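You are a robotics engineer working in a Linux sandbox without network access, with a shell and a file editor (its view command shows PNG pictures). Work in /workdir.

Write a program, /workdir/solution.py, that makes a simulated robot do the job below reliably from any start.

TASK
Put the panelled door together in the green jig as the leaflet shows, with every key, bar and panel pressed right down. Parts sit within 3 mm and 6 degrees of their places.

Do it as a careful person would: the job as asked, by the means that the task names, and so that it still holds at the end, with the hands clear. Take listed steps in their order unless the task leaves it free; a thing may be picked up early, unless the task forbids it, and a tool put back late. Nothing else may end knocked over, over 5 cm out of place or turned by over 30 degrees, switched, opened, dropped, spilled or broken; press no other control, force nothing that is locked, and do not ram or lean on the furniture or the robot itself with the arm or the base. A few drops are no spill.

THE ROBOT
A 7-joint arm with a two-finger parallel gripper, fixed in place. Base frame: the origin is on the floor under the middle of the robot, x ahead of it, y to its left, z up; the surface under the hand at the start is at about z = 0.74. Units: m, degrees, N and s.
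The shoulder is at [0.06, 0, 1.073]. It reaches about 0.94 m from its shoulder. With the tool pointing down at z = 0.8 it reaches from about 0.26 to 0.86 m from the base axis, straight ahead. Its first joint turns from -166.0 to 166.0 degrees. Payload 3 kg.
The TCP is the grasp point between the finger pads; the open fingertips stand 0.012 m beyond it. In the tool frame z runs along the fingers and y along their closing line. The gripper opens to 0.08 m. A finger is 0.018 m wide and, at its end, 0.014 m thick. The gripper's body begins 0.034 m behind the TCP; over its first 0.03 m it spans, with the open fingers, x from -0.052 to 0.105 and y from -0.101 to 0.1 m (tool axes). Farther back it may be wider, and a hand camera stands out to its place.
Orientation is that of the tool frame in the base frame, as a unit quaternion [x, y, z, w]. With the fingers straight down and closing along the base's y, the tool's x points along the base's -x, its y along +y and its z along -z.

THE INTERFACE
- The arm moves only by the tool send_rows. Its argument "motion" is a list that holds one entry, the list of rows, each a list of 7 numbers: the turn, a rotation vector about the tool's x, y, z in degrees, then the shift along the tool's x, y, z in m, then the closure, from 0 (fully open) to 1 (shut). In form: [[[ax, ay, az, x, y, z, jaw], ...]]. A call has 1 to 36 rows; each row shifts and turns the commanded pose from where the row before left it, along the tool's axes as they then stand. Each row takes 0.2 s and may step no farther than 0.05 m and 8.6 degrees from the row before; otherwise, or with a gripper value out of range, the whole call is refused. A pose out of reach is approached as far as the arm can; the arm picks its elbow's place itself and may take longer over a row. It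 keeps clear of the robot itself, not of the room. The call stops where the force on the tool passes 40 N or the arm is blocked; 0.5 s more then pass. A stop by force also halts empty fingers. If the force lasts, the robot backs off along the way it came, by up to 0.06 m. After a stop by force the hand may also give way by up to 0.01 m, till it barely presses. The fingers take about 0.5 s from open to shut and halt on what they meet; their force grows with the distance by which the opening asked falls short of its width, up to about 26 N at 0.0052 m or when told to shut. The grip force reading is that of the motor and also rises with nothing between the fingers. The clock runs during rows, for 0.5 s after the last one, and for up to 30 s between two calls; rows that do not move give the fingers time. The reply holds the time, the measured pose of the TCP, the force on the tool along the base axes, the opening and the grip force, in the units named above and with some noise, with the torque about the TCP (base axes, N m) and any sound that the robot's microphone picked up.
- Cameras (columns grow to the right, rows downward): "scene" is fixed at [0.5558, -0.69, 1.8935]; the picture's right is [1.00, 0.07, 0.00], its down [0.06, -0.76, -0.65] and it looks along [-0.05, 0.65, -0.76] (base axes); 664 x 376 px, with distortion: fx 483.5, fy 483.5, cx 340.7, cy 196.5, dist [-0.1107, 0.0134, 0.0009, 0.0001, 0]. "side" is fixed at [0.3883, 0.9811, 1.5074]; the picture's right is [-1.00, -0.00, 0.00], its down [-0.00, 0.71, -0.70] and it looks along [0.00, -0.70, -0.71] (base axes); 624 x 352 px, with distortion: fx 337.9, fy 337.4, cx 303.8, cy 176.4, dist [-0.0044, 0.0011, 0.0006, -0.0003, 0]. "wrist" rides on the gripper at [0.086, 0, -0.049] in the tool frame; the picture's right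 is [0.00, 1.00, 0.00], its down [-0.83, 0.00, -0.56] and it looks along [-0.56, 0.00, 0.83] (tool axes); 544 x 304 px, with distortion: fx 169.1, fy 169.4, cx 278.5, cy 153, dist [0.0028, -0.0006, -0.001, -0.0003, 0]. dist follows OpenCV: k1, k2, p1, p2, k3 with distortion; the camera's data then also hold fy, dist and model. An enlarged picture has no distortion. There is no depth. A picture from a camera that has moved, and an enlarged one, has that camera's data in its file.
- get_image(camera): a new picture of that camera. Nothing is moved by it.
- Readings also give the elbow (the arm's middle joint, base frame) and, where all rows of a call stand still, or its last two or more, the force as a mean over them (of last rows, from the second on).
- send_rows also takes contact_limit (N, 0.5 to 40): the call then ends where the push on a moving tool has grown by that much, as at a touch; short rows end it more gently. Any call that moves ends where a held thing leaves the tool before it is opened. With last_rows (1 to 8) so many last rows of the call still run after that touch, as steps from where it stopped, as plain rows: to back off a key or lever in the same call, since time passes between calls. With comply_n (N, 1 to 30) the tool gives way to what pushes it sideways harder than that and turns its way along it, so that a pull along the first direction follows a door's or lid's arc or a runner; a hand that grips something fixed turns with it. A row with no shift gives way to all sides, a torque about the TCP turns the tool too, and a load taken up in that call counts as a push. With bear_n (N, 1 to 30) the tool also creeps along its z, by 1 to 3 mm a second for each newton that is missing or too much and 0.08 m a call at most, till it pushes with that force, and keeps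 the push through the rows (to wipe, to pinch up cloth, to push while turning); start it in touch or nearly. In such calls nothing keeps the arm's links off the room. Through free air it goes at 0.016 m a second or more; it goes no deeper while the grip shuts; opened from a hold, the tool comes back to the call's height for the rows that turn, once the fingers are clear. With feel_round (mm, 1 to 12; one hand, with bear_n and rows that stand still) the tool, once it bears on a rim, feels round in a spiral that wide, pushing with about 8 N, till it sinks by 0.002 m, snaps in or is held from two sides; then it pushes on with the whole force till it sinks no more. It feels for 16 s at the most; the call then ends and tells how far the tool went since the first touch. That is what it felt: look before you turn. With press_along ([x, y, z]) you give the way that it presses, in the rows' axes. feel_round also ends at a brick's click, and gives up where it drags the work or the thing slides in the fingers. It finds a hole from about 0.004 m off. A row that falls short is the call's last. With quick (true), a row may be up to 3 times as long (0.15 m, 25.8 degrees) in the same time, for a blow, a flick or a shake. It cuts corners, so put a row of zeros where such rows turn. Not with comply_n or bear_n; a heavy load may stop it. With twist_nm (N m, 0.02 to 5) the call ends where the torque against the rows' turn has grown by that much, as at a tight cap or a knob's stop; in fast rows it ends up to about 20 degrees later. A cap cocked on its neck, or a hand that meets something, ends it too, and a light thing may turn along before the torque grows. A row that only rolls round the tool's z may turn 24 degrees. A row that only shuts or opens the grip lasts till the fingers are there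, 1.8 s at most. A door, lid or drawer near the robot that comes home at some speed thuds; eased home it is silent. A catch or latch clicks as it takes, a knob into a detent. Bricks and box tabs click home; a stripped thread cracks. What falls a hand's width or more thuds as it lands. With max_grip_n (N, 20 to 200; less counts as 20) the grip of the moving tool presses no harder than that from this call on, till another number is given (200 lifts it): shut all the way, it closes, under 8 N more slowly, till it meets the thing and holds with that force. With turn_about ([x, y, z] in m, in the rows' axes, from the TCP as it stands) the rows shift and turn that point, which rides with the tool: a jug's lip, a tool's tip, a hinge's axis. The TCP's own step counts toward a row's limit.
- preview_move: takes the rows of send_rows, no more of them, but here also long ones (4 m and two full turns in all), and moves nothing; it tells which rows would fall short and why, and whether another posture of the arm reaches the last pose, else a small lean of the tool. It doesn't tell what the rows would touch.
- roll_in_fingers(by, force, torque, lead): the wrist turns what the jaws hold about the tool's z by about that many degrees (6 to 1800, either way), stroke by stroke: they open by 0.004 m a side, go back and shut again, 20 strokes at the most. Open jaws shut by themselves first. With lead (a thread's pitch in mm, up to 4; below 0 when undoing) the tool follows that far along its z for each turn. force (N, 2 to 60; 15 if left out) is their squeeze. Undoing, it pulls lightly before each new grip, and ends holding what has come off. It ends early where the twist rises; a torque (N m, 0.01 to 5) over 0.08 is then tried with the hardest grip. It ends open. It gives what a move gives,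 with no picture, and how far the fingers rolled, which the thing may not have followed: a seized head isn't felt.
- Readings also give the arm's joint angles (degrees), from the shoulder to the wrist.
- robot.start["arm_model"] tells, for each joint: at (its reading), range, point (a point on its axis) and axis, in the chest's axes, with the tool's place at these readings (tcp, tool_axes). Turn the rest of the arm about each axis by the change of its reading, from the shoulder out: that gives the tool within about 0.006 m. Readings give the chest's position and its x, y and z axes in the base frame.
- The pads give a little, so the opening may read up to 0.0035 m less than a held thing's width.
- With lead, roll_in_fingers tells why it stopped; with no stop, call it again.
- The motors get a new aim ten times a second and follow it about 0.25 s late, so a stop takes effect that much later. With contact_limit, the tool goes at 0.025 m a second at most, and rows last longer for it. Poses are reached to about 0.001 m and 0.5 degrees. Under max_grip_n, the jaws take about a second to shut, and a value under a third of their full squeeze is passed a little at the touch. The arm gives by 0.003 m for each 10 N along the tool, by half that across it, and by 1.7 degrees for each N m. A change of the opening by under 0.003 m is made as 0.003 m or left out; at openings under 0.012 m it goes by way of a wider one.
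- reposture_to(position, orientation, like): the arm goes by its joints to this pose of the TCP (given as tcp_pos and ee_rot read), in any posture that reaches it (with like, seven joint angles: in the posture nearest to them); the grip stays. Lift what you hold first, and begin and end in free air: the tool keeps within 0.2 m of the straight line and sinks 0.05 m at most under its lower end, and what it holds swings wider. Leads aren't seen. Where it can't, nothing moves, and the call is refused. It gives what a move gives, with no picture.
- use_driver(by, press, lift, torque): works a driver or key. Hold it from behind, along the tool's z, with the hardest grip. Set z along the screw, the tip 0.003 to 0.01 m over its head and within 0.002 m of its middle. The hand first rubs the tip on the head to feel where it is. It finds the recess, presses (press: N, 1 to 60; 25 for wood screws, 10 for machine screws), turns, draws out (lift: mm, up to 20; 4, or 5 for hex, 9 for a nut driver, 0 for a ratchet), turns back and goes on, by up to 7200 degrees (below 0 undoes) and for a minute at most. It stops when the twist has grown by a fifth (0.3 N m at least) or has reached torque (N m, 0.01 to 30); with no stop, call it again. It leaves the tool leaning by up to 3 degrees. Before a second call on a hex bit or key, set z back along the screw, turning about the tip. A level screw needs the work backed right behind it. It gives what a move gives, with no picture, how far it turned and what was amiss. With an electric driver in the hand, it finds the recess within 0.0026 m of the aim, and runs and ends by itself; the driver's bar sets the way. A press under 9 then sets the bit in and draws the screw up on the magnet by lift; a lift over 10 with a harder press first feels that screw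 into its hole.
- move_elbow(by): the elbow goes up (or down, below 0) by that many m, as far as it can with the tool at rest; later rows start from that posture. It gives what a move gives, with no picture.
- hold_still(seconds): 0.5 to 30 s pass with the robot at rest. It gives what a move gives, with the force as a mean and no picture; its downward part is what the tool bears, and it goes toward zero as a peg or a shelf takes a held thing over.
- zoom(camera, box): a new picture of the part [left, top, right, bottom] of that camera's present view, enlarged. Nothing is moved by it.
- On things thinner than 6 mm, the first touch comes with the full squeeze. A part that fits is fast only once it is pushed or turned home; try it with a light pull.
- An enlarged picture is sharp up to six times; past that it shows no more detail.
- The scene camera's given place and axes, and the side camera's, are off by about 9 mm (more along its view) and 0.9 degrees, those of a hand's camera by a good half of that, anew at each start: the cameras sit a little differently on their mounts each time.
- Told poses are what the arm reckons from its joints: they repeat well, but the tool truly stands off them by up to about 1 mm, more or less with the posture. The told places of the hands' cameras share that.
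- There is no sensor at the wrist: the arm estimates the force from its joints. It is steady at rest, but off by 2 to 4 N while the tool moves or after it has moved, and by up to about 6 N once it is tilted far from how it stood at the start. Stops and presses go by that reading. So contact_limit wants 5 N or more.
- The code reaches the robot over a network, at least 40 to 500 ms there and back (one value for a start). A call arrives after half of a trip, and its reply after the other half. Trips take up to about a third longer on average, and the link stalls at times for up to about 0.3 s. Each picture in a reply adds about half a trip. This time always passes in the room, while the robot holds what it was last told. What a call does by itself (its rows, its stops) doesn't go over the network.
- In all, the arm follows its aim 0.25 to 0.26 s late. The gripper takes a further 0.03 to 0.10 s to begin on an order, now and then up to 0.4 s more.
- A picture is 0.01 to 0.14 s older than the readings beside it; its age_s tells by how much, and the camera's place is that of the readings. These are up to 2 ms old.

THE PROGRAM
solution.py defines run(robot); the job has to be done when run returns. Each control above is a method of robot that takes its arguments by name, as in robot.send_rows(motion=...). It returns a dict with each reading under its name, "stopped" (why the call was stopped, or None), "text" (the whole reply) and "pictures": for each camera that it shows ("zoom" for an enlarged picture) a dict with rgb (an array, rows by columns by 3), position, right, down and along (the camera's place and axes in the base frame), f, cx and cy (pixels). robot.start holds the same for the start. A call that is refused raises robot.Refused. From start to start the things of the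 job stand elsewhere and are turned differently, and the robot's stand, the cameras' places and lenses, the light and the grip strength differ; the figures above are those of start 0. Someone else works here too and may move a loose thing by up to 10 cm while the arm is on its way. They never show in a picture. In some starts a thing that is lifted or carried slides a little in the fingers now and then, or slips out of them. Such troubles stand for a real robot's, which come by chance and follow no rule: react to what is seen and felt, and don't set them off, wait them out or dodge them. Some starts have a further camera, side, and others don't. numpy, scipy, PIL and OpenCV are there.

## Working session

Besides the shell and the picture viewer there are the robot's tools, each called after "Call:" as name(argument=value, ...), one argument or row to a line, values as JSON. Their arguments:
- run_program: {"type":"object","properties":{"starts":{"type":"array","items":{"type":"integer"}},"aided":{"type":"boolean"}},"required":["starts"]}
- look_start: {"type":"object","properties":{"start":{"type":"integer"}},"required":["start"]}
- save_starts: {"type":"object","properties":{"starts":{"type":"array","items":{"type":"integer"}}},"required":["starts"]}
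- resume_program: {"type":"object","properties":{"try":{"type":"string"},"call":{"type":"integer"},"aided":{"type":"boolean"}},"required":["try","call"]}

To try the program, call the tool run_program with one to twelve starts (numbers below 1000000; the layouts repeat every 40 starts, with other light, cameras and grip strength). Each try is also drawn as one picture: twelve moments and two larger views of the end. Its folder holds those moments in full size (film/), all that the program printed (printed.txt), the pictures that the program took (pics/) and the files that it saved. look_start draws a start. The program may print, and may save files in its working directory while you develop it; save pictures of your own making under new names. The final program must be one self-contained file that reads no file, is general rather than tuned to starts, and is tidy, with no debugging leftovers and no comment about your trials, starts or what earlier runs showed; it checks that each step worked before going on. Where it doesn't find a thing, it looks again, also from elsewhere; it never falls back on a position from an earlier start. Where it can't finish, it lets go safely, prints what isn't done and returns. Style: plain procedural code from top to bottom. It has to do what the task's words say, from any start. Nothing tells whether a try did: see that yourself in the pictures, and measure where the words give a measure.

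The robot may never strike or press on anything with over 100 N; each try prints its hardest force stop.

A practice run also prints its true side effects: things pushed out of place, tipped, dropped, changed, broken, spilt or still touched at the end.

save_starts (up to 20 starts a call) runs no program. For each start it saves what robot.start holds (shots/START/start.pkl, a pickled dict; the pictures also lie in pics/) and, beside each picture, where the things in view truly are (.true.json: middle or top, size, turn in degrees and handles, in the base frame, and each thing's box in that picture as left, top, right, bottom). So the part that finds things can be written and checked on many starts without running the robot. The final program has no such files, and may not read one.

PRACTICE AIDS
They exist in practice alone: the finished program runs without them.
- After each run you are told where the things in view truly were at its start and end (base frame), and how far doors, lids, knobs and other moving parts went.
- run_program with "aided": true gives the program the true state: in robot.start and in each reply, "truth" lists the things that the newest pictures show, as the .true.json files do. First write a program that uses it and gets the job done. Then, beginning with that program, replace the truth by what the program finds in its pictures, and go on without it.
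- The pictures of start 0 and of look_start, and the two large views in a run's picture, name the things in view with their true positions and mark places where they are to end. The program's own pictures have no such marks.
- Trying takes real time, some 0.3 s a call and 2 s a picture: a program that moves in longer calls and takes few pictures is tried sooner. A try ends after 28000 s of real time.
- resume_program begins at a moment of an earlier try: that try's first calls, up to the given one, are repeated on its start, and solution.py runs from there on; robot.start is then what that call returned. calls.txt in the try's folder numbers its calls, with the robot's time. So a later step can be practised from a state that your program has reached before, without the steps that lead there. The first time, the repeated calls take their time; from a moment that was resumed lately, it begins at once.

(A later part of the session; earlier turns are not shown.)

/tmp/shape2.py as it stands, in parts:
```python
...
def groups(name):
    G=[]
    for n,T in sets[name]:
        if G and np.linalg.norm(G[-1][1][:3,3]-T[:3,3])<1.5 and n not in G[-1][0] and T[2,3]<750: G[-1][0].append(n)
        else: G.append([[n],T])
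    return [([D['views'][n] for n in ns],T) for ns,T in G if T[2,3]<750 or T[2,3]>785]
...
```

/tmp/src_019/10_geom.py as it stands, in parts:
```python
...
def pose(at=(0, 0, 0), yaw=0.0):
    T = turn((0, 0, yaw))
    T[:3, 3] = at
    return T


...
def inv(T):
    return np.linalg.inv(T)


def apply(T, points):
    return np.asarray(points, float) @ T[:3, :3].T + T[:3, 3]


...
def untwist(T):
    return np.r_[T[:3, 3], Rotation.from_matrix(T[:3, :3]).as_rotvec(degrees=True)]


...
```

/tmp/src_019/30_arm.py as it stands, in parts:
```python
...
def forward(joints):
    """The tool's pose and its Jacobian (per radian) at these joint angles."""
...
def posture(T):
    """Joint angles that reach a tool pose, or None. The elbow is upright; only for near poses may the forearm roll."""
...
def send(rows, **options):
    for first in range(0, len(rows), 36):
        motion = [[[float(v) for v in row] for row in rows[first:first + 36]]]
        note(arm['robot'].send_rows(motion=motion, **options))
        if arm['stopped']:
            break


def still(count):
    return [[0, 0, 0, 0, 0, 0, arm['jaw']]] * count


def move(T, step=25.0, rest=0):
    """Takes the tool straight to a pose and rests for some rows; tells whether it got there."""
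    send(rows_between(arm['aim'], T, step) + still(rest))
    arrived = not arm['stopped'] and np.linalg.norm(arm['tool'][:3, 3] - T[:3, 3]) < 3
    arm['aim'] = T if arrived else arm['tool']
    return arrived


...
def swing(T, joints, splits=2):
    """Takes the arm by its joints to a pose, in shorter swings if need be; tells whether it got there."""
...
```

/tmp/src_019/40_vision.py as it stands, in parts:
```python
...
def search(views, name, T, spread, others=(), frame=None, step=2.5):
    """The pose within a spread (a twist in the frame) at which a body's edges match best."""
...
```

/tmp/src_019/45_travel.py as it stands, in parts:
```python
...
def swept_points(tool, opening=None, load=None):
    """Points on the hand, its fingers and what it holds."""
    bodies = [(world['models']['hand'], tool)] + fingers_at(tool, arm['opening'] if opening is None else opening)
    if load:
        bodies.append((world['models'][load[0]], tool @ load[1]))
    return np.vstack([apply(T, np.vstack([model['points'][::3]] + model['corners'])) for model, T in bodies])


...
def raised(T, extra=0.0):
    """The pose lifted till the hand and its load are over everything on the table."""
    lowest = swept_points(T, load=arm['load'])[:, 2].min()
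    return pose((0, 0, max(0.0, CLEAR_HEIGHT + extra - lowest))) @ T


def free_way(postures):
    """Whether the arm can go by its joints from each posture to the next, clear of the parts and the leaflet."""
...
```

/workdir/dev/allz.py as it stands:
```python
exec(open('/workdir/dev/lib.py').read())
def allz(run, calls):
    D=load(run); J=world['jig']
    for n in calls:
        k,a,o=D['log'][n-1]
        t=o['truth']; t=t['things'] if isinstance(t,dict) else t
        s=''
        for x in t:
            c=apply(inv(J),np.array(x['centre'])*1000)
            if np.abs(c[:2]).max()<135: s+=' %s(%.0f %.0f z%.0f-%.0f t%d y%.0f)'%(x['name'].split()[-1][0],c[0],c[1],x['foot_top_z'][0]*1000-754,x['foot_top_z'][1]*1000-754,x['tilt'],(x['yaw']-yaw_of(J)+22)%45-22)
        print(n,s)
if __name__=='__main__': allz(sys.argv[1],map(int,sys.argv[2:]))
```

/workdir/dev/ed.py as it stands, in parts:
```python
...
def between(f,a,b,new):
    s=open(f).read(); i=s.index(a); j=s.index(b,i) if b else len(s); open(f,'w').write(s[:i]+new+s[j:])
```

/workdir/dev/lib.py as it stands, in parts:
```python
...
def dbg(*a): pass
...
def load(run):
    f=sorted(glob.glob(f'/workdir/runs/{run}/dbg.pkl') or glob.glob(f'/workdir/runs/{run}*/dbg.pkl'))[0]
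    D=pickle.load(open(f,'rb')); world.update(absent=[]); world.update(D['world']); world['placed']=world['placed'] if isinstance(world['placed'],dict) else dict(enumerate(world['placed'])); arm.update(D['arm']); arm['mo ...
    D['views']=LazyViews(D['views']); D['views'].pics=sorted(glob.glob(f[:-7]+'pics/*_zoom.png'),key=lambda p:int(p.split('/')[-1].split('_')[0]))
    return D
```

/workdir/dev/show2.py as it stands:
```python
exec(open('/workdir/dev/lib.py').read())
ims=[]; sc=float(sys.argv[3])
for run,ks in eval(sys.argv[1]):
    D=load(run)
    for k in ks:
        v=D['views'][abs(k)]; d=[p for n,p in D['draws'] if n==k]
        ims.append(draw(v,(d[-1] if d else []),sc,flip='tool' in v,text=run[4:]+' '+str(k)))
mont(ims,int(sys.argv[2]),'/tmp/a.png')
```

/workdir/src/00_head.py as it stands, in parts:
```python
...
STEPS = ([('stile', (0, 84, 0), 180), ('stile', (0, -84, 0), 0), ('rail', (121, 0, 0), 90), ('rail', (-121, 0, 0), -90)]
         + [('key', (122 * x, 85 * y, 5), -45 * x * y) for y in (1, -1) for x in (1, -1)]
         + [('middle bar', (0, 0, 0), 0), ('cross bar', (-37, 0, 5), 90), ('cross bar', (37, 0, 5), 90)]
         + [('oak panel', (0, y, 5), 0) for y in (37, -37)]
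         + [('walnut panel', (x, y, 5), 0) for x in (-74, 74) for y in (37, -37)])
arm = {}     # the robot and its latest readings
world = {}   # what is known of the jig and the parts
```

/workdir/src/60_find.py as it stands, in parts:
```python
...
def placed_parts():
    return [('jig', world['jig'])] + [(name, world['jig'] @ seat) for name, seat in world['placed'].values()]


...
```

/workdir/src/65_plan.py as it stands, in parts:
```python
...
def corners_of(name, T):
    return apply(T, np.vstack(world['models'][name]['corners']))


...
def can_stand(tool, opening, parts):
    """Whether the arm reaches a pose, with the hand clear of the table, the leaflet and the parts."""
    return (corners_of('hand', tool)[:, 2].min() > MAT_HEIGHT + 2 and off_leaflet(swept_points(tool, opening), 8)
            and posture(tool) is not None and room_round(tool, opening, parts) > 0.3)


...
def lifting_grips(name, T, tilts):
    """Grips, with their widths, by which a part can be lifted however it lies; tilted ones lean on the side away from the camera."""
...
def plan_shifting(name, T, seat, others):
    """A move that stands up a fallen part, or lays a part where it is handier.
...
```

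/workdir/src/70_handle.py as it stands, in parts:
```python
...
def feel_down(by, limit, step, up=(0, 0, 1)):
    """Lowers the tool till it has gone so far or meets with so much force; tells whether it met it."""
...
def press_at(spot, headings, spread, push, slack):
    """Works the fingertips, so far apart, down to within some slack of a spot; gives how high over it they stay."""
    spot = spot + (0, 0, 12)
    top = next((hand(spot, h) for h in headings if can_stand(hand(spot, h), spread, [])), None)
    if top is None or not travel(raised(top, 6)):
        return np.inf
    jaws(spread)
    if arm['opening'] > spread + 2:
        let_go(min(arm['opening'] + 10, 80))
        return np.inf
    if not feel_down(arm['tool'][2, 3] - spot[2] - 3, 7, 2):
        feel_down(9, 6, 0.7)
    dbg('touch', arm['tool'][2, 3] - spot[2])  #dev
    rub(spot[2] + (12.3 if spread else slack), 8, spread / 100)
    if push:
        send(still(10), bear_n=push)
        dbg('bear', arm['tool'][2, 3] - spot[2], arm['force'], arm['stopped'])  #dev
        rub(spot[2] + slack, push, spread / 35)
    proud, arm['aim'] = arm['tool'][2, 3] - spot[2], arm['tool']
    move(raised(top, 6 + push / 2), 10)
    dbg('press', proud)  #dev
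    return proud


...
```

```bash
cd /workdir && python - <<'E'
import sys; sys.path.insert(0,'dev'); from ed import *
sub('src/70_handle.py',"""        send(still(10), bear_n=push)
""","""        feel_down(arm['tool'][2, 3] - spot[2] + 12, push, 1.5)
        send(still(5), bear_n=push / 2)
""")
E
grep -n "STOP" runs/029_start*/dbg.txt | cut -c1-150; echo; awk '/===== 7/{f=1} f' runs/029_start2/dbg.txt | grep -v -E "steer|feel" | cut -c1-150 | head -60
```

```text
runs/029_start1/dbg.txt:294:339|v74 STOP send_rows stopped in row 2: the held thing left the tool; the commanded pose is now the measured one
runs/029_start21/dbg.txt:380:417|v89 STOP reposture_to the held thing left the tool; the commanded pose is now the measured one
runs/029_start23/dbg.txt:280:358|v79 STOP reposture_to the held thing left the tool; the commanded pose is now the measured one
runs/029_start23/dbg.txt:550:627|v138 STOP reposture_to the held thing left the tool; the commanded pose is now the measured one
runs/029_start25/dbg.txt:58:77|v20 STOP send_rows stopped in row 1: the force on the tool passed its limit at 40 N (the readings are from after the st
runs/029_start39/dbg.txt:375:425|v94 STOP reposture_to the held thing left the tool; the commanded pose is now the measured one
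runs/029_start5/dbg.txt:42:59|v17 STOP reposture_to the held thing left the tool; the commanded pose is now the measured one

424|v90 ===== 7 key
424|v90 -- call 424
428|v92 examine key [336.52 210.68 770.  ] 68.12 0.30 moved 31.22
432|v94 examine key [345.52 210.04 752.92] 89.76 0.89 moved 23.84
432|v94 off [57.54 14.61 38.67]
432|v94 plan None None None
432|v94 -- call 432
436|v96 examine key [367.11 232.98 751.03] 89.95 0.90 moved 6.79
436|v96 off [53.2  19.67 40.53]
436|v96 plan None None None
436|v96 -- call 436
440|v98 examine key [370.5  236.34 751.22] 90.01 0.90 moved 4.77
440|v98 off [49.86 22.95 40.34]
440|v98 plan None None None
440|v98 -- call 440
444|v100 examine key [363.92 229.45 751.3 ] 90.00 0.91 moved 9.52
448|v102 examine key [372.1  240.82 747.83] 89.98 0.90 moved 14.42
448|v102 off [47.96 27.66 43.58]
448|v102 plan None None None
448|v102 -- call 448
452|v104 examine key [380.46 248.98 747.75] 89.66 0.76 moved 11.67
456|v106 examine key [391.02 259.64 748.16] 89.86 0.93 moved 15.01
456|v106 off [29.1  46.41 43.21]
456|v106 plan None None None
456|v106 -- call 456
460|v108 examine key [391.14 259.5  747.1 ] 90.01 0.92 moved 1.11
460|v108 off [29.01 46.26 44.22]
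460|v108 plan None None None
460|v108 -- call 460
464|v110 examine key [390.4  258.47 747.16] 89.99 0.92 moved 1.28
464|v110 off [29.73 45.25 44.14]
464|v110 plan None None None
464|v110 -- call 464
468|v112 examine key [389.44 257.62 747.15] 90.01 0.92 moved 1.28
468|v112 off [30.69 44.39 44.16]
468|v112 plan None None None
468|v112 -- call 468
472|v114 examine key [390.91 259.05 747.18] 90.02 0.92 moved 2.05
472|v114 off [29.23 45.83 44.13]
472|v114 plan None None None
472|v114 -- call 472
476|v116 examine key [388.61 256.67 747.19] 90.02 0.92 moved 3.32
476|v116 off [31.52 43.44 44.13]
476|v116 plan None None None
```

```bash
cd /workdir && export OMP_NUM_THREADS=1; sed -n 50,66p runs/029_start25/dbg.txt | cut -c1-200; python - <<'E'
exec(open('/workdir/dev/lib.py').read())
D=load('029_start25')
for n in range(73,80):
    k,a,o=D['log'][n]; print(n+1,k,str(a)[:150],len(a.get('motion',[[]])[0]),np.array(o.get('tcp_pos',0))*1000,o.get('contact_force'),o.get('stopped'),o.get('joint angles'))
D=load('029_start2')
old=None
for n,(k,a,o) in enumerate(D['log']):
    if isinstance(o,str) or not o.get('truth'): continue
    t=o['truth']; t=t['things'] if isinstance(t,dict) else t
    for x in t:
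        if 'key' in x['name']:
            c=apply(inv(world['jig']),np.array(x['centre'])*1000)
            if x['tilt']>30 and (old is None or np.linalg.norm(c-old)>8): print(n+1,k,c,x['tilt'],x['foot_top_z'],np.round(apply(inv(world['jig']),np.array(o['tcp_pos'])*1000)) if 'tcp_pos' in o else ''); old=c
print([ (x['centre'],x['tilt']) for x in D['start']['truth'] if 'key' in x['name']] if not isinstance(D['start']['truth'],dict) else '')
E
grep -n -E "=====|examine|plan|LOST|rated key" runs/029_start2/dbg.txt | sed -n 12,60p | cut -c1-130
```

```text
67|v19 first 0.25
67|v19 left 0.25 [-0.18  0.56 -0.25  0.04 -0.1   0.08]
68|v20 load [0.58 0.59 0.6 ] [ 0.   -0.02 -0.04 -0.01  0.1   0.  ]
68|v20 off [0.86 0.4  0.37]
74|v20 feel 23.76 short -0.54 [ 0.3 -1.6  0.4] None
75|v20 feel 9 short 6.76 [ 0.3 -1.7 -0.2] stopped in row 7: the force on the tool 
75|v20 touch 1.36
76|v20 feel 13.36 short 13.56 [-0.4 -1.1  0.4] stopped in row 6: the force on the tool 
77|v20 STOP send_rows stopped in row 1: the force on the tool passed its limit at 40 N (the readings are from after the stop); the commanded pose is now the measured one
77|v20 press 1.56 1.52
80|v21 jig 0.86 [-0.09  0.01 -0.05]
80|v21 parts [0.85 0.92]
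80|v21 ===== 2 rail
80|v21 -- call 80
84|v23 examine rail [374.03 466.29 746.99] 0.35 0.91 moved 1.58
84|v23 off [247.95 289.99   6.14]
84|v23 plan fit [-15.  -2.  19.   0. 180.   0.] (36, 10)
74 send_rows {'motion': [[[-2.942604198700106e-32, -5.885208397400212e-32, 0.0, -2.3684757858670005e-18, 0.0, 0.001980362840061787, 1.0], [-2.942604198700106e-32,  12 [474.  205.6 785.7] [0.3, -1.6, 0.4] None [26.8, 20.8, -0.4, 143.3, -0.1, 15.9, 71.6]
75 send_rows {'motion': [[[-2.7162500295693286e-32, -5.432500059138657e-32, 0.0, -2.1862853408003083e-18, 0.0, 0.0006923076923076923, 1.0], [-2.7162500295693286e-3 13 [474.  205.4 784. ] [0.3, -1.7, -0.2] stopped in row 7: the force on the tool changed by as much as was asked; the commanded pose now lies on the row's line, as far along as the tool got [26.8, 21.0, -0.4, 143.2, -0.1, 15.7, 71.6]
76 send_rows {'motion': [[[2.7814092414786546e-18, 3.934931835185826e-18, 4.684849119083341e-16, 6.6226371281301355e-06, 4.6901688311764803e-07, 0.0014849133888870 9 [473.8 205.4 784.2] [-0.4, -1.1, 0.4] stopped in row 6: the force on the tool changed by as much as was asked; the commanded pose now lies on the row's line, as far along as the tool got [26.8, 21.0, -0.4, 143.2, 0.0, 15.7, 71.5]
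77 send_rows {'motion': [[[0.014580085194681174, 0.03529543549494064, -0.046153074677747485, -0.00010107317347641735, 9.097166759369202e-05, -0.00859976084344665,  3 [473.8 205.4 784.3] [0.6, -2.1, 1.4] stopped in row 1: the force on the tool passed its limit at 40 N (the readings are from after the stop); the commanded pose is now the measured one [26.8, 21.0, -0.3, 143.3, 0.0, 15.5, 71.5]
78 send_rows {'motion': [[[-6.882858092050468e-18, 2.768929322344474e-18, -1.1250510369941668e-15, -1.822040567404315e-05, 7.552397590018245e-06, -0.00986410170036 2 [473.5 205.5 804. ] [-0.4, -1.6, -0.1] None [26.9, 17.6, -0.4, 144.1, 0.0, 18.1, 71.5]
79 reposture_to {'position': [0.562910133941179, 0.2930264750262331, 0.8997291122994959], 'like': [31.162157461989704, 25.320293512983113, 0.0, 107.70101322219188, -3 0 [562.7 292.8 899.6] [-1.0, -0.8, -0.3] None [29.9, 25.2, 1.4, 108.0, -4.5, 60.8, -11.1]
80 zoom {'camera': 'wrist', 'box': [80, 0, 477, 221]} 0 0 None None None
[([0.201, 0.31, 0.76], 0), ([0.241, 0.26, 0.76], 0), ([0.251, 0.315, 0.76], 0)]
102:126|v30 examine rail [352.38 405.79 748.25] 0.16 0.93 moved 1.37
104:126|v30 plan fit [ -15.   -2.   19. -180.    0.    0.] (36, 10)
133:159|v35 ===== 4 key
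135:163|v37 examine key [241.13 259.37 749.05] 0.45 0.67 moved 4.08
137:163|v37 plan fit [   0.      0.     26.5  -127.28  127.28    0.  ] (24, 10)
139:168|v39 rated key 1.00/0.61 1.00/0.53 1.00/0.51 1.00/0.49 1.00/0.47 1.00/0.37 1.00/0.36 1.00/0.36
141:172|v41 examine key [250.57 313.71 747.67] 1.49 0.70 moved 1.76
143:172|v41 plan fit [  0.     0.    26.5  127.28 127.28  -0.  ] (24, 10)
170:202|v46 ===== 5 key
172:206|v48 examine key [200.73 309.04 748.91] 0.25 0.68 moved 1.91
174:206|v48 plan fit [   0.      0.     26.5  -127.28  127.28    0.  ] (24, 10)
202:237|v53 ===== 6 key
204:241|v55 examine key [302.02 236.9  748.4 ] 91.00 0.63 moved 16.32
205:245|v57 examine key [302.68 236.98 747.32] 90.68 0.67 moved 1.21
207:245|v57 plan shift [  0.     8.64  12.4   68.78  68.78 -69.6 ] (np.float64(24.0), 8)
217:264|v61 examine key [342.77 413.87 754.1 ] 90.01 0.59 moved 1.83
219:264|v61 plan shift [ -0.    11.67  21.25 101.49 101.49 -41.02] (np.float64(24.0), 8)
229:286|v65 examine key [341.86 412.36 755.78] 89.99 0.57 moved 1.90
231:286|v65 plan shift [ -0.    11.67  21.25 101.5  101.5  -41.  ] (np.float64(24.0), 8)
241:307|v69 examine key [342.11 412.89 755.4 ] 89.93 0.58 moved 0.67
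243:307|v69 plan shift [ -0.    11.67  21.27 101.54 101.54 -40.96] (np.float64(24.0), 8)
253:328|v73 examine key [343.5  414.01 753.37] 89.99 0.61 moved 2.99
255:328|v73 plan shift [  0.    11.67  21.25 101.5  101.5  -41.  ] (np.float64(24.0), 8)
265:349|v77 examine key [342.04 413.08 754.79] 89.87 0.61 moved 1.39
267:349|v77 plan shift [  0.    11.78  21.29  98.95  98.95 -43.92] (np.float64(24.0), 8)
277:373|v81 examine key [351.71 409.74 748.71] 0.01 0.70 moved 3.34
279:373|v81 plan fit [   0.      0.     26.5  -127.28  127.28    0.  ] (24, 10)
328:424|v90 ===== 7 key
330:428|v92 examine key [336.52 210.68 770.  ] 68.12 0.30 moved 31.22
331:432|v94 examine key [345.52 210.04 752.92] 89.76 0.89 moved 23.84
333:432|v94 plan None None None
335:436|v96 examine key [367.11 232.98 751.03] 89.95 0.90 moved 6.79
337:436|v96 plan None None None
339:440|v98 examine key [370.5  236.34 751.22] 90.01 0.90 moved 4.77
341:440|v98 plan None None None
343:444|v100 examine key [363.92 229.45 751.3 ] 90.00 0.91 moved 9.52
344:448|v102 examine key [372.1  240.82 747.83] 89.98 0.90 moved 14.42
346:448|v102 plan None None None
348:452|v104 examine key [380.46 248.98 747.75] 89.66 0.76 moved 11.67
349:456|v106 examine key [391.02 259.64 748.16] 89.86 0.93 moved 15.01
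351:456|v106 plan None None None
353:460|v108 examine key [391.14 259.5  747.1 ] 90.01 0.92 moved 1.11
355:460|v108 plan None None None
357:464|v110 examine key [390.4  258.47 747.16] 89.99 0.92 moved 1.28
359:464|v110 plan None None None
361:468|v112 examine key [389.44 257.62 747.15] 90.01 0.92 moved 1.28
363:468|v112 plan None None None
365:472|v114 examine key [390.91 259.05 747.18] 90.02 0.92 moved 2.05
367:472|v114 plan None None None
```

```bash
cd /workdir && export OMP_NUM_THREADS=1; python dev/show2.py "[('029_start2',[90,92,94,98,106,116])]" 3 0.8
```

```text
(no output)
```

View /tmp/a.png

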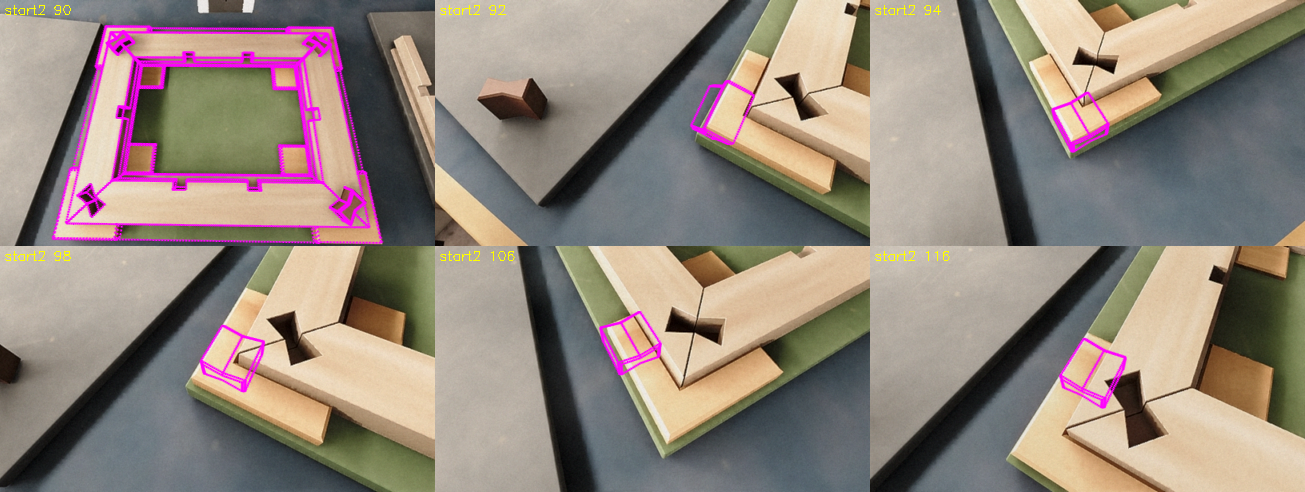

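```bash
cd /workdir && export OMP_NUM_THREADS=1; ls runs/029_start25; cat runs/029_start25/printed.txt | head; sed -n 74,80p runs/029_start25/calls.txt | cut -c1-260; python dev/allz.py 029_start25 75 76 77 78; python - <<'E'
exec(open('/workdir/dev/lib.py').read())
D=load('029_start25')
print(D['log'][76][2]['text'][:900])
E
sed -n 133,141p runs/029_start2/dbg.txt | cut -c1-150; sed -n 207,230p runs/029_start2/dbg.txt | cut -c1-150; grep -h "passed its limit" runs/*/dbg.txt | grep STOP | sed 's/.*limit at//' | cut -c1-6 | sort -n | uniq -c
```

```text
calls.txt
dbg.pkl
dbg.txt
film
film.png
pics
printed.txt
solution.py
Not done: walnut panel, walnut panel, walnut panel, walnut panel
real 1994 s; cpu 90 s; MB 313 calls 1095 placed 13
74 118.6 s send_rows
75 120.5 s send_rows
76 122.4 s send_rows
77 123.1 s send_rows
78 124.1 s send_rows
79 126.8 s reposture_to
80 126.9 s zoom
75  s(-2 -84 z0-18 t0 y-0) s(-2 84 z0-18 t0 y-0)
76  s(-2 -84 z0-18 t0 y-0) s(-1 85 z0-18 t0 y-0)
77  s(-2 -84 z0-18 t0 y-0) s(-1 85 z0-18 t0 y-0)
78  s(-2 -84 z0-18 t0 y-0) s(-1 85 z0-18 t0 y-0)
time: 123.1
tcp_pos: [0.4738, 0.2054, 0.7843]
ee_rot: [0.383, 0.924, 0.0, 0.001]
contact_force: [0.6, -2.1, 1.4]
torque: [0.24, 0.08, 0.14]
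opening: 0.0
grasp_force: 0.1
joint angles: [26.8, 21.0, -0.3, 143.3, 0.0, 15.5, 71.5]
elbow: [0.23, 0.0851, 1.3391]
joints allow a turn about the tool's z of: [90.0, -330.0]
chest position: [-0.0002, -0.0002, 1.073]
chest axes: [[1.0, 0.0, 0.0001], [0.0, 1.0, 0.0001], [-0.0001, -0.0001, 1.0]]
stops so far: 1, the hardest at 40 N
stopped in row 1: the force on the tool passed its limit at 40 N (the readings are from after the stop); the commanded pose is now the measured one
159|v35 ===== 4 key
159|v35 -- call 159
163|v37 examine key [241.13 259.37 749.05] 0.45 0.67 moved 4.08
163|v37 off [456.1  104.71  10.29]
163|v37 plan fit [   0.      0.     26.5  -127.28  127.28    0.  ] (24, 10)
166|v38 last look [240.93 259.34 749.19] 0.81 0.09
168|v39 rated key 1.00/0.61 1.00/0.53 1.00/0.51 1.00/0.49 1.00/0.47 1.00/0.37 1.00/0.36 1.00/0.36
168|v39 -- call 168
172|v41 examine key [250.57 313.71 747.67] 1.49 0.70 moved 1.76
245|v57 plan shift [  0.     8.64  12.4   68.78  68.78 -69.6 ] (np.float64(24.0), 8)
248|v58 last look [302.87 237.3  746.33] 90.41 0.48
249|v58 steer [-0.26  0.1   0.    0.15]
250|v58 steer [-0.06  0.2   0.    0.15]
251|v58 feel 14.89 short 0.03 [-0.8  1.2 -2.2] None
252|v58 grip 23.10 [-0.17  0.35 -0.02 -0.   -0.05 -0.15] [-0.7  1.2 -2.1]
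255|v59 load [0.39 0.7  0.74] [ 0.6  -0.22 -1.08  0.07 -0.15 -0.16]
256|v59 feel 40.08 short -0.18 [ 1.3 -1.2 -2.3] None
257|v59 feel 6.50 short 2.12 [-0.6 -0.6  2.1] None
259|v59 -- call 259
264|v61 examine key [342.77 413.87 754.1 ] 90.01 0.59 moved 1.83
264|v61 off [225.34 382.05  37.35]
264|v61 plan shift [ -0.    11.67  21.25 101.49 101.49 -41.02] (np.float64(24.0), 8)
268|v62 last look [342.2  413.53 754.29] 91.02 0.36
269|v62 steer [-0.39  0.49  0.   -0.06]
270|v62 steer [-0.19 -0.51  0.   -0.06]
271|v62 feel 14.99 short -0.74 [ 2.4 -0.3 -4.2] None
272|v62 grip 23.10 [-0.87  0.25  0.02  0.11 -0.12  0.2 ] [ 2.6 -0.3 -4.1]
276|v63 load [0.28 0.3  0.44] [-0.05 -0.1  -0.08  0.04  0.   -0.04]
277|v63 feel 39.07 short 0.14 [ 2.8  0.5 -3.4] None
278|v63 feel 6.50 short 0.44 [ 0.9 -0.3 -1.9] None
280|v63 -- call 280
286|v65 examine key [341.86 412.36 755.78] 89.99 0.57 moved 1.90
286|v65 off [226.26 380.7   35.54]
      5  40 N 
      1  44 N 
      1  47 N 
      1  49 N 
      1  57 N 
      1  62 N 
```

```bash
cd /workdir && export OMP_NUM_THREADS=1; cat > dev/hard.py <<'E'
exec(open('/workdir/dev/lib.py').read())
import re
for run in sys.argv[1:]:
    try: D=pickle.load(open(f'/workdir/runs/{run}/dbg.pkl','rb'))
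    except Exception: continue
    old=None; txt=open(f'/workdir/runs/{run}/dbg.txt').read()
    for n,(k,a,o) in enumerate(D['log']):
        if isinstance(o,str): continue
        m=re.search(r'stops so far: (\d+), the hardest at (\d+)',o.get('text',''))
        if m and m.groups()!=old:
            old=m.groups(); p=apply(inv(D['world']['jig']),np.array(o['tcp_pos'])*1000)
            st=[x for x in re.findall(r'^(\d+)\|v-?\d+ ===== (.*)$',txt,re.M) if int(x[0])<=n]
            print(run,n+1,old,k,{x:y for x,y in a.items() if x in('contact_limit','bear_n')},p.round(),'op',o['opening'],st[-1][1] if st else '',str(o['stopped'])[:70])
E
python dev/hard.py $(cd runs; ls -d 017* 018* 019* 029*)
```

```text
017_start14 277 ('1', '41') send_rows {'contact_limit': 20} [-122.  -85.   31.] op 0.0234 key (-122, -85, 5) stopped in row 12: the force on the tool passed its limit at 41 N (the
017_start32 520 ('1', '40') send_rows {'bear_n': 14} [-73. -37.  32.] op 0.0333 walnut panel (-74, -37, 5) stopped in row 2: the force on the tool passed its limit at 40 N (the 
018_start1 467 ('1', '40') reposture_to {} [-47. -13.  48.] op 0.0115 9 cross bar the force on the tool passed its limit at 40 N (the readings are from 
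018_start1 523 ('2', '49') reposture_to {} [-50. -17.  49.] op 0.0115 9 cross bar the force on the tool passed its limit at 49 N (the readings are from 
018_start11 526 ('1', '40') send_rows {'contact_limit': 30} [ -0. -38.  36.] op 0.0 12 oak panel stopped in row 18: the force on the tool passed its limit at 40 N (the
018_start15 1087 ('1', '40') send_rows {'contact_limit': 6} [-294.   -7.    8.] op 0.0113 9 cross bar stopped in row 6: the force on the tool passed its limit at 40 N (the 
018_start35 894 ('1', '40') send_rows {'contact_limit': 30} [-37.  -0.  30.] op 0.0 16 walnut panel stopped in row 17: the force on the tool passed its limit at 40 N (the
018_start36 77 ('1', '48') send_rows {'contact_limit': 30} [  3. -86.  31.] op 0.0 1 stile stopped in row 17: the force on the tool passed its limit at 48 N (the
018_start36 880 ('2', '48') send_rows {'contact_limit': 30} [40. 53. 28.] op 0.0 10 cross bar stopped in row 23: the force on the tool passed its limit at 40 N (the
018_start6 428 ('1', '51') send_rows {'contact_limit': 30} [ 2.  1. 32.] op 0.0 8 middle bar stopped in row 23: the force on the tool passed its limit at 51 N (the
018_start7 747 ('1', '40') send_rows {'contact_limit': 30} [-37.   0.  16.] op 0.0 9 cross bar stopped in row 22: the force on the tool passed its limit at 40 N (the
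018_start8 131 ('1', '40') send_rows {} [  2. -86.  20.] op 0.0352 1 stile stopped in row 1: the force on the tool passed its limit at 40 N (the 
019_start1 741 ('1', '47') send_rows {'contact_limit': 22} [-37.   0.  31.] op 0.0 17 final stopped in row 5: the force on the tool passed its limit at 47 N (the 
019_start15 376 ('1', '51') send_rows {'contact_limit': 22} [-35.   0.  30.] op 0.0 9 cross bar stopped in row 4: the force on the tool passed its limit at 51 N (the 
019_start21 705 ('1', '58') send_rows {'contact_limit': 22} [122.  86.  43.] op 0.0003 17 final stopped in row 9: the force on the tool passed its limit at 58 N (the 
019_start26 372 ('1', '53') send_rows {'contact_limit': 22} [-34.  -1.  30.] op 0.0 9 cross bar stopped in row 8: the force on the tool passed its limit at 53 N (the 
019_start35 366 ('1', '54') send_rows {'contact_limit': 22} [-38.  -1.  30.] op 0.01 9 cross bar stopped in row 6: the force on the tool passed its limit at 54 N (the 
019_start35 418 ('2', '54') send_rows {'contact_limit': 22} [36. -1. 30.] op 0.0001 10 cross bar stopped in row 5: the force on the tool passed its limit at 40 N (the 
019_start6 615 ('1', '40') send_rows {} [-75. -35.  31.] op 0.0357 14 walnut panel stopped in row 1: the force on the tool passed its limit at 40 N (the 
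029_start23 116 ('1', '40') send_rows {'contact_limit': 6} [121.  -1.  30.] op 0.0 2 rail stopped in row 9: the force on the tool passed its limit at 40 N (the 
029_start25 77 ('1', '40') send_rows {} [ -2. -85.  32.] op 0.0 1 stile stopped in row 1: the force on the tool passed its limit at 40 N (the 
029_start25 432 ('2', '91') send_rows {'contact_limit': 30} [-39.  -0.  32.] op 0.08 9 cross bar stopped in row 13: the force on the tool passed its limit at 91 N (the
029_start5 380 ('1', '40') send_rows {'contact_limit': 30} [-36.   0.  32.] op 0.0801 9 cross bar stopped in row 12: the force on the tool passed its limit at 40 N (the
```

```bash
cd /workdir && export OMP_NUM_THREADS=1; python dev/show2.py "[('029_start2',[37,38,-38,57,58,59,61,62,-63,63,-67,79])]" 4 0.62; python - <<'E'
exec(open('/workdir/dev/lib.py').read())
D=load('029_start2')
for n in range(266,283):
    k,a,o=D['log'][n]
    if 'tcp_pos' in o:
        R=Rotation.from_quat(o['ee_rot']).as_matrix()
        print(n+1,k[:4],np.array(o['tcp_pos'])*1000,R[:,2],o['opening'],o['contact_force'],[(x['centre'],x['tilt']) for x in (o.get('truth') or []) if 'key' in x['name'] and x['centre'][1]>0.38 and x['centre'][0]<0.4])
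E
```

```text
267 send [360.2 401.2 808. ] [-0.58  0.42 -0.7 ] 0.0541 [2.6, 1.1, -3.9] []
269 send [358.9 401.4 783.6] [-0.57  0.43 -0.7 ] 0.0321 [1.0, 1.3, -3.6] []
270 send [359.1 400.4 780.6] [-0.57  0.43 -0.7 ] 0.0321 [2.3, 0.9, -3.1] []
271 send [359.9 400.7 765. ] [-0.58  0.43 -0.7 ] 0.0321 [2.4, -0.3, -4.2] []
272 send [359.8 400.6 765.1] [-0.57  0.43 -0.7 ] 0.0231 [2.6, -0.3, -4.1] []
273 send [359.6 400.5 809.9] [-0.58  0.43 -0.69] 0.0231 [1.4, 0.1, -3.5] []
274 send [359.2 400.3 821.8] [-0.57  0.43 -0.7 ] 0.0231 [0.9, -0.2, -4.3] []
275 repo [360.2 400.6 810.2] [-0.58  0.43 -0.7 ] 0.0231 [2.7, 1.9, -4.0] []
277 send [360.  399.8 771.1] [-0.57  0.43 -0.7 ] 0.0231 [2.8, 0.5, -3.4] []
278 send [359.7 399.6 764.9] [-0.58  0.43 -0.69] 0.0231 [0.9, -0.3, -1.9] []
279 send [360.  399.5 763.8] [-0.58  0.43 -0.69] 0.0381 [1.5, -0.8, -3.6] []
280 send [360.1 400.1 779.5] [-0.58  0.43 -0.69] 0.0381 [1.7, -0.1, -4.5] []
281 send [359.7 400.2 807.2] [-0.57  0.43 -0.7 ] 0.0381 [2.2, 0.2, -5.1] []
282 send [359.6 399.9 819.2] [-0.58  0.43 -0.7 ] 0.0381 [2.4, -0.1, -3.8] []
283 repo [381.6 412.  835.3] [ 0.03  0.01 -1.  ] 0.0381 [-0.1, -0.1, -3.2] []
```

View /tmp/a.png

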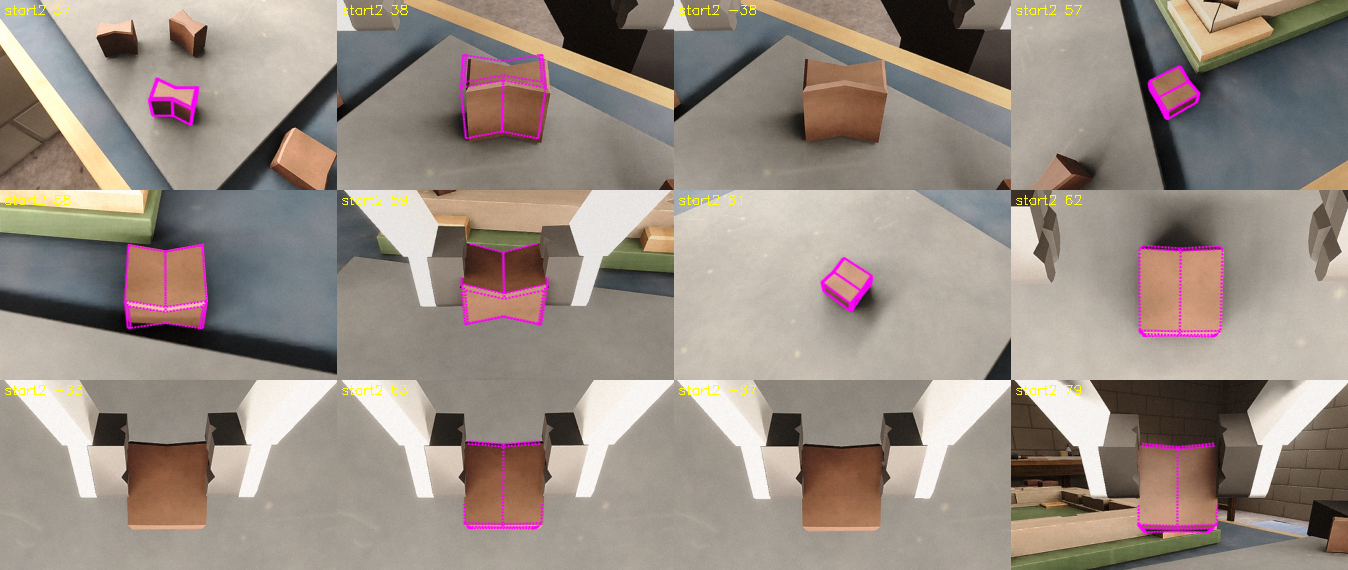

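```bash
cd /workdir && export OMP_NUM_THREADS=1; python - <<'E'
exec(open('/workdir/dev/lib.py').read())
D=load('029_start2')
w,a=D['snaps'][259]; world.update(w); arm.update(a)
T=[p for q,p in D['draws'] if q==61][0][0][1]
print(T.round(2)); others=placed_parts()+[p for p in world['loose'] if p[0]!='key' or np.linalg.norm(p[1][:3,3]-T[:3,3])>20]
print('spots',np.array(world['spots']).round())
for g,wd in lifting_grips('key',T,(46,42)):
    tool=T@g
    print(untwist(g), g[2,2].round(2), corners_of('hand',tool)[:,2].min().round(1), posture(tool), can_stand(tool,wd+8,others))
seat=pose(*STEPS[6][1:])
p=plan_shifting('key',T,seat,others); print(untwist(p[0]),p[3].round(2))
for g,wd in lifting_grips('key',T,(0,15,25)):
    tool=T@g
    print(untwist(g), corners_of('hand',tool)[:,2].min().round(1), posture(tool), can_stand(tool,wd+8,others))
E
```

```text
[[  0.6    0.01   0.8  342.77]
 [  0.8    0.01  -0.6  413.87]
 [ -0.01   1.    -0.   754.1 ]
 [  0.     0.     0.     1.  ]]
spots [[277. 432. 748.]
 [234. 484. 748.]
 [395. 353. 747.]
 [352. 406. 748.]
 [251. 314. 748.]
 [200. 309. 749.]]
[ -0.    11.67  21.25 101.49 101.49 -41.02] -0.72 750.7 [ 41.57  34.24   0.   122.97  59.78  54.45  28.76] True
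[  0.    11.67   3.75  34.39 -34.39  85.15] 0.72 750.7 [ 66.98  34.69   0.   122.02 -57.63  55.51 -28.68] True
[-8.61 11.71 12.5  84.52 36.52 36.52] -0.0 752.1 None False
[   8.31   11.93   12.5   -41.97 -100.67  100.67] 0.0 752.1 [53.97 48.61  0.   92.45  0.65 84.94  0.55] True
[ -0.    11.78  21.25  98.85  98.85 -44.02] -0.67 755.0 [ 43.09  32.97   0.   124.25  58.45  50.47  30.65] True
[  0.    11.78   3.75  37.49 -37.49  84.22] 0.67 755.0 [ 65.5   33.38   0.   123.39 -56.34  51.51 -30.48] True
[-8.62 11.82 12.5  85.42 33.42 33.42] -0.0 756.5 None False
[   8.31   12.04   12.5   -38.88 -103.28  103.28] 0.0 756.5 [53.99 45.79  0.   96.87  0.63 79.34  0.55] True
[ -0.    11.67  21.25 101.49 101.49 -41.02] [[  0.99  -0.13   0.04 351.81]
 [  0.14   0.94  -0.31 409.71]
 [ -0.     0.31   0.95 749.72]
 [  0.     0.     0.     1.  ]]
[  0.     8.5   12.5   69.27  69.27 -69.29] 795.3 [ 54.24  28.2    0.   134.37   0.05  18.17  91.11] True
[  0.     8.5   12.5   69.27 -69.27  69.29] 795.3 [ 54.24  28.2    0.   134.38   0.05  18.17 -88.88] True
[-0.11  8.65 12.5  90.    0.58  0.58] 796.7 [  54.24   28.1     0.    134.87    0.04   17.03 -178.88] True
[  -0.11    8.65   12.5    -0.82  126.91 -126.91] 796.7 [ 54.24  28.1    0.   134.87   0.04  17.03   1.12] True
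[  0.    10.55  12.5   80.17  80.17 -61.53] 782.7 [ 53.66  28.43   0.   131.71  37.51  25.17  55.81] True
[  0.    10.55  12.5   58.1  -58.1   75.74] 782.7 [ 54.98  28.5    0.   131.46 -36.37  25.82 -54.49] True
[-0.14 10.7  12.5  89.38 12.35 12.35] 784.2 [  55.29   28.87    0.    142.71    4.73   -6.59 -182.57] True
[  -0.14   10.7    12.5   -14.97 -119.69  119.69] 784.2 [ 54.18  30.97   0.   124.18   0.46  39.85   0.7 ] True
[  0.    11.39  12.5   87.25  87.25 -55.6 ] 773.0 [ 50.62  29.3    0.   129.18  49.5   33.68  43.03] True
[  0.    11.39  12.5   50.53 -50.53  79.34] 773.0 [ 58.05  29.47   0.   128.77 -47.81  34.54 -42.27] True
[-0.15 11.54 12.5  88.35 20.18 20.18] 774.5 [  54.85   32.06    0.    145.9     1.9   -22.95 -180.14] True
[  -0.15   11.54   12.5   -24.48 -113.89  113.89] 774.5 [ 54.11  34.93   0.   115.72   0.55  54.36   0.61] True
```

```bash
cd /workdir && export OMP_NUM_THREADS=1; python - <<'E'
exec(open('/workdir/dev/lib.py').read())
D=load('029_start2')
w,a=D['snaps'][259]; world.update(w); arm.update(a)
T=[p for q,p in D['draws'] if q==61][0][0][1]
others=placed_parts()+[p for p in world['loose'] if p[0]!='key' or np.linalg.norm(p[1][:3,3]-T[:3,3])>20]
seat=pose(*STEPS[6][1:])
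g,wd,pl,S=plan_shifting('key',T,seat,others)
arm['load']=('key',inv(g)); arm['opening']=23
for extra in (0,12,30,70):
    a,b=raised(T@g,extra),raised(S@g,extra)
    pa,pb=posture(a),posture(b)
    print(extra,pa,pb,b[:3,2])
    if pb is not None: print([round(swept_points(forward(pa+s*(pb-pa))[0],load=arm['load'])[:,2].min()) for s in np.linspace(0,1,9)])
print(posture(S@g))
E
```

```text
0 [ 41.18  27.66   0.   125.63  57.19  56.65  32.71] [  59.45   27.32    0.    119.65  -19.41   55.48 -204.4 ] [ 0.06 -0.43 -0.9 ]
[792, 771, 763, 773, 771, 771, 778, 784, 792]
12 [ 41.07  25.96   0.   126.19  56.49  57.31  33.81] [  59.53   25.84    0.    119.84  -19.09   56.71 -204.86] [ 0.06 -0.43 -0.9 ]
[804, 783, 775, 784, 783, 783, 789, 795, 804]
30 [ 40.89  23.44   0.   126.95  55.43  58.34  35.48] None [ 0.06 -0.43 -0.9 ]
70 [ 40.47  18.12   0.   128.08  53.17  60.99  39.27] None [ 0.06 -0.43 -0.9 ]
[  59.16   33.02    0.    118.38  -20.69   51.27 -202.68]
```

```bash
cd /workdir && export OMP_NUM_THREADS=1; python - <<'E'
import sys; sys.path.insert(0,'dev'); from ed import *
between('src/45_travel.py','def travel(T):','def viewpoint','''def ways_to(start, end):
    """The stops (pose and posture) of ways from one pose to another: direct, in an arch, and round the leaflet."""
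    front = end.copy()
    front[:2, 3] = apply(world['jig'], (0, -50, 0))[:2]
    last = end, posture(end)
    if last[1] is not None:
        arch = (arm['joints'] + last[1]) / 2 - (0, 12, 0, 0, 0, 0, 0)
        yield [last]
        yield [(forward(arch)[0], arch), last]
        if posture(front) is not None:
            yield [(front, posture(front)), last]


def travel(T):
    """Takes the tool up, across and down to a pose; tells whether it got there."""
    for extra in (0, 12, 30, 70):
        start, end = raised(arm['aim'], extra), raised(T, extra)
        if posture(end) is None:
            continue
        if start[2, 3] > arm['aim'][2, 3] + 1 and not move(start, 12) and arm['stopped']:
            return False
        for stops in ways_to(end):
            if free_way([arm['joints']] + [joints for _, joints in stops]):
                return all(swing(*stop) for stop in stops) and (end[2, 3] < T[2, 3] + 0.5 or move(T, 10))
    return False


''')
between('src/45_travel.py','def ways_to','def travel','''def ways_to(end):
    """The stops (pose and posture) of some ways to a pose: direct, in an arch, and round the leaflet."""
    last, front = (end, posture(end)), end.copy()
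    yield [last]
    arch = (arm['joints'] + last[1]) / 2 - (0, 10, 0, 0, 0, 0, 0)
    yield [(forward(arch)[0], arch), last]
    front[:2, 3] = apply(world['jig'], (0, -50, 0))[:2]
    if posture(front) is not None:
        yield [(front, posture(front)), last]


''')
E
awk '/===== 10/{f=1} f' runs/029_start21/dbg.txt | grep -v -E "steer|feel" | cut -c1-150 | head -50
```

```text
404|v86 ===== 10 cross bar
404|v86 -- call 404
408|v88 examine cross bar [609.81  47.12 747.21] 3.24 0.89 moved 1.34
408|v88 off [156.49 233.78  11.14]
408|v88 plan fit [-19.    0.   14.5   0.  180.    0. ] (12, 10)
411|v89 last look [609.57  47.12 747.62] 3.14 0.67
415|v89 grip 11.60 [-0.68  0.19 -0.29 -0.01 -0.26  0.  ] [-3.2  0.1 -0.8]
415|v89 roomiest [-0.09 -0.04  0.02]
417|v89 STOP reposture_to the held thing left the tool; the commanded pose is now the measured one
417|v89 LOST cross bar [121.72   3.55  40.52]
417|v89 -- call 417
421|v91 examine cross bar [518.54 211.85 787.95] 26.68 0.34 moved 12.39
425|v93 examine cross bar [523.91 204.53 780.43] 16.04 0.35 moved 10.64
427|v94 rated cross bar 0.79/1.04 0.62/0.74 0.34/0.45 0.27/0.49 0.26/0.45
427|v94 rated oak panel 0.87/0.68 0.92/0.61 0.89/0.31 0.72/0.33 0.64/0.29
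427|v94 rated walnut panel 0.79/0.99 0.72/0.95 0.50/0.99 0.84/0.56
431|v96 examine cross bar [565.97 159.49 740.39] 20.57 0.67 moved 9.15
435|v98 examine cross bar [565.59 159.88 740.48] 17.83 0.00 moved 0.32
437|v99 rated cross bar 0.51/0.71 0.38/0.47 0.50/0.35 0.47/0.37 0.37/0.42
437|v99 rated oak panel 0.92/0.65 0.89/0.63 0.75/0.40 0.82/0.30 0.71/0.30 0.67/0.28
437|v99 rated walnut panel 0.91/0.96 0.75/1.15 0.86/0.99 0.71/1.00 0.26/0.24 0.25/0.22
442|v101 examine cross bar [638.72 426.32 729.94] 1.19 0.00 moved 20.67
444|v102 rated cross bar 0.63/0.36 0.36/0.62 0.28/0.61 0.28/0.54 0.29/0.40
444|v102 rated oak panel 0.91/0.65 0.02/0.22
444|v102 rated walnut panel 0.13/0.22
448|v104 examine cross bar [327.85 617.27 750.06] 7.23 0.21 moved 16.30
448|v104 -- call 448
450|v105 rated cross bar 0.52/0.34 0.39/0.38 0.31/0.34 0.28/0.36 0.30/0.30
450|v105 rated oak panel 0.94/0.64 0.88/0.65 0.75/0.36 0.83/0.28 0.79/0.29 0.91/0.24
450|v105 rated walnut panel 0.91/1.01 0.75/1.15 0.88/0.98 0.63/0.98 0.19/0.24 0.18/0.22
454|v107 examine cross bar [726.62 -32.81 747.5 ] 27.96 0.46 moved 4.17
458|v109 examine cross bar [733.12 -26.24 747.29] 26.04 0.43 moved 9.07
460|v110 rated cross bar 0.55/0.35 0.42/0.37 0.37/0.33 0.29/0.30 0.27/0.31
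460|v110 rated oak panel 0.96/0.73 0.93/0.62 0.84/0.39 0.86/0.30 0.89/0.29 0.87/0.24
460|v110 rated walnut panel 0.84/1.20 0.90/1.02 0.91/0.99 0.86/1.03 0.16/0.25 0.17/0.22
464|v112 examine cross bar [716.47 -35.35 740.58] 40.94 0.34 moved 13.98
468|v114 examine cross bar [723.15 -27.72 740.89] 40.50 0.34 moved 10.15
470|v115 rated cross bar 0.43/0.37 0.47/0.33 0.40/0.30 0.26/0.32 0.26/0.30
470|v115 rated oak panel 0.95/0.73 0.90/0.62 0.86/0.39 0.88/0.29 0.86/0.30 0.85/0.24
470|v115 rated walnut panel 0.86/1.21 0.90/1.01 0.87/1.03 0.86/1.04 0.17/0.26 0.19/0.22
474|v117 examine cross bar [735.11 174.79 733.99] 1.25 0.00 moved 14.92
476|v118 rated cross bar 0.39/0.57 0.32/0.32 0.31/0.31 0.26/0.30 0.13/0.31
476|v118 rated oak panel 0.96/0.67 0.91/0.69 0.89/0.39 0.84/0.31 0.83/0.28 0.91/0.20
476|v118 rated walnut panel 0.89/1.16 0.88/1.05 0.84/0.98 0.90/0.67 0.23/0.23
481|v120 examine cross bar [741.01 441.93 742.34] 8.36 0.35 moved 7.88
486|v122 examine cross bar [749.03 450.74 748.25] 20.65 0.33 moved 13.35
486|v122 -- call 486
488|v123 rated cross bar 0.36/0.29 0.29/0.34 0.31/0.29 0.25/0.30 0.13/0.30
488|v123 rated oak panel 0.92/0.64 0.88/0.65 0.77/0.36 0.84/0.28 0.78/0.29 0.91/0.24
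488|v123 rated walnut panel 0.77/1.15 0.90/0.98 0.82/1.01 0.61/0.97 0.20/0.25 0.21/0.22
```

```bash
cd /workdir && export OMP_NUM_THREADS=1; python dev/show2.py "[('029_start21',[88,94,-95,96,98,99])]" 3 0.8; python - <<'E'
exec(open('/workdir/dev/lib.py').read())
D=load('029_start21')
for n in (416,417,426,430,434):
    k,a,o=D['log'][n]
    print(n+1,[(x['centre'],x['tilt'],x['yaw'],x['foot_top_z']) for x in (o.get('truth') or []) if 'cross' in x['name']])
E
```

```text
417 [([0.404, 0.329, 0.765], 0, 45.0, [0.759, 0.772]), ([0.561, 0.161, 0.746], 90, 49.0, [0.74, 0.752])]
418 [([0.404, 0.329, 0.765], 0, 45.0, [0.759, 0.772]), ([0.561, 0.161, 0.746], 90, 49.0, [0.74, 0.752])]
427 [([0.404, 0.329, 0.765], 0, 45.0, [0.759, 0.772]), ([0.561, 0.161, 0.746], 90, 49.0, [0.74, 0.752])]
431 [([0.404, 0.329, 0.765], 0, 45.0, [0.759, 0.772]), ([0.561, 0.161, 0.746], 90, 49.0, [0.74, 0.752])]
435 [([0.404, 0.329, 0.765], 0, 45.0, [0.759, 0.772]), ([0.561, 0.161, 0.746], 90, 49.0, [0.74, 0.752])]
```

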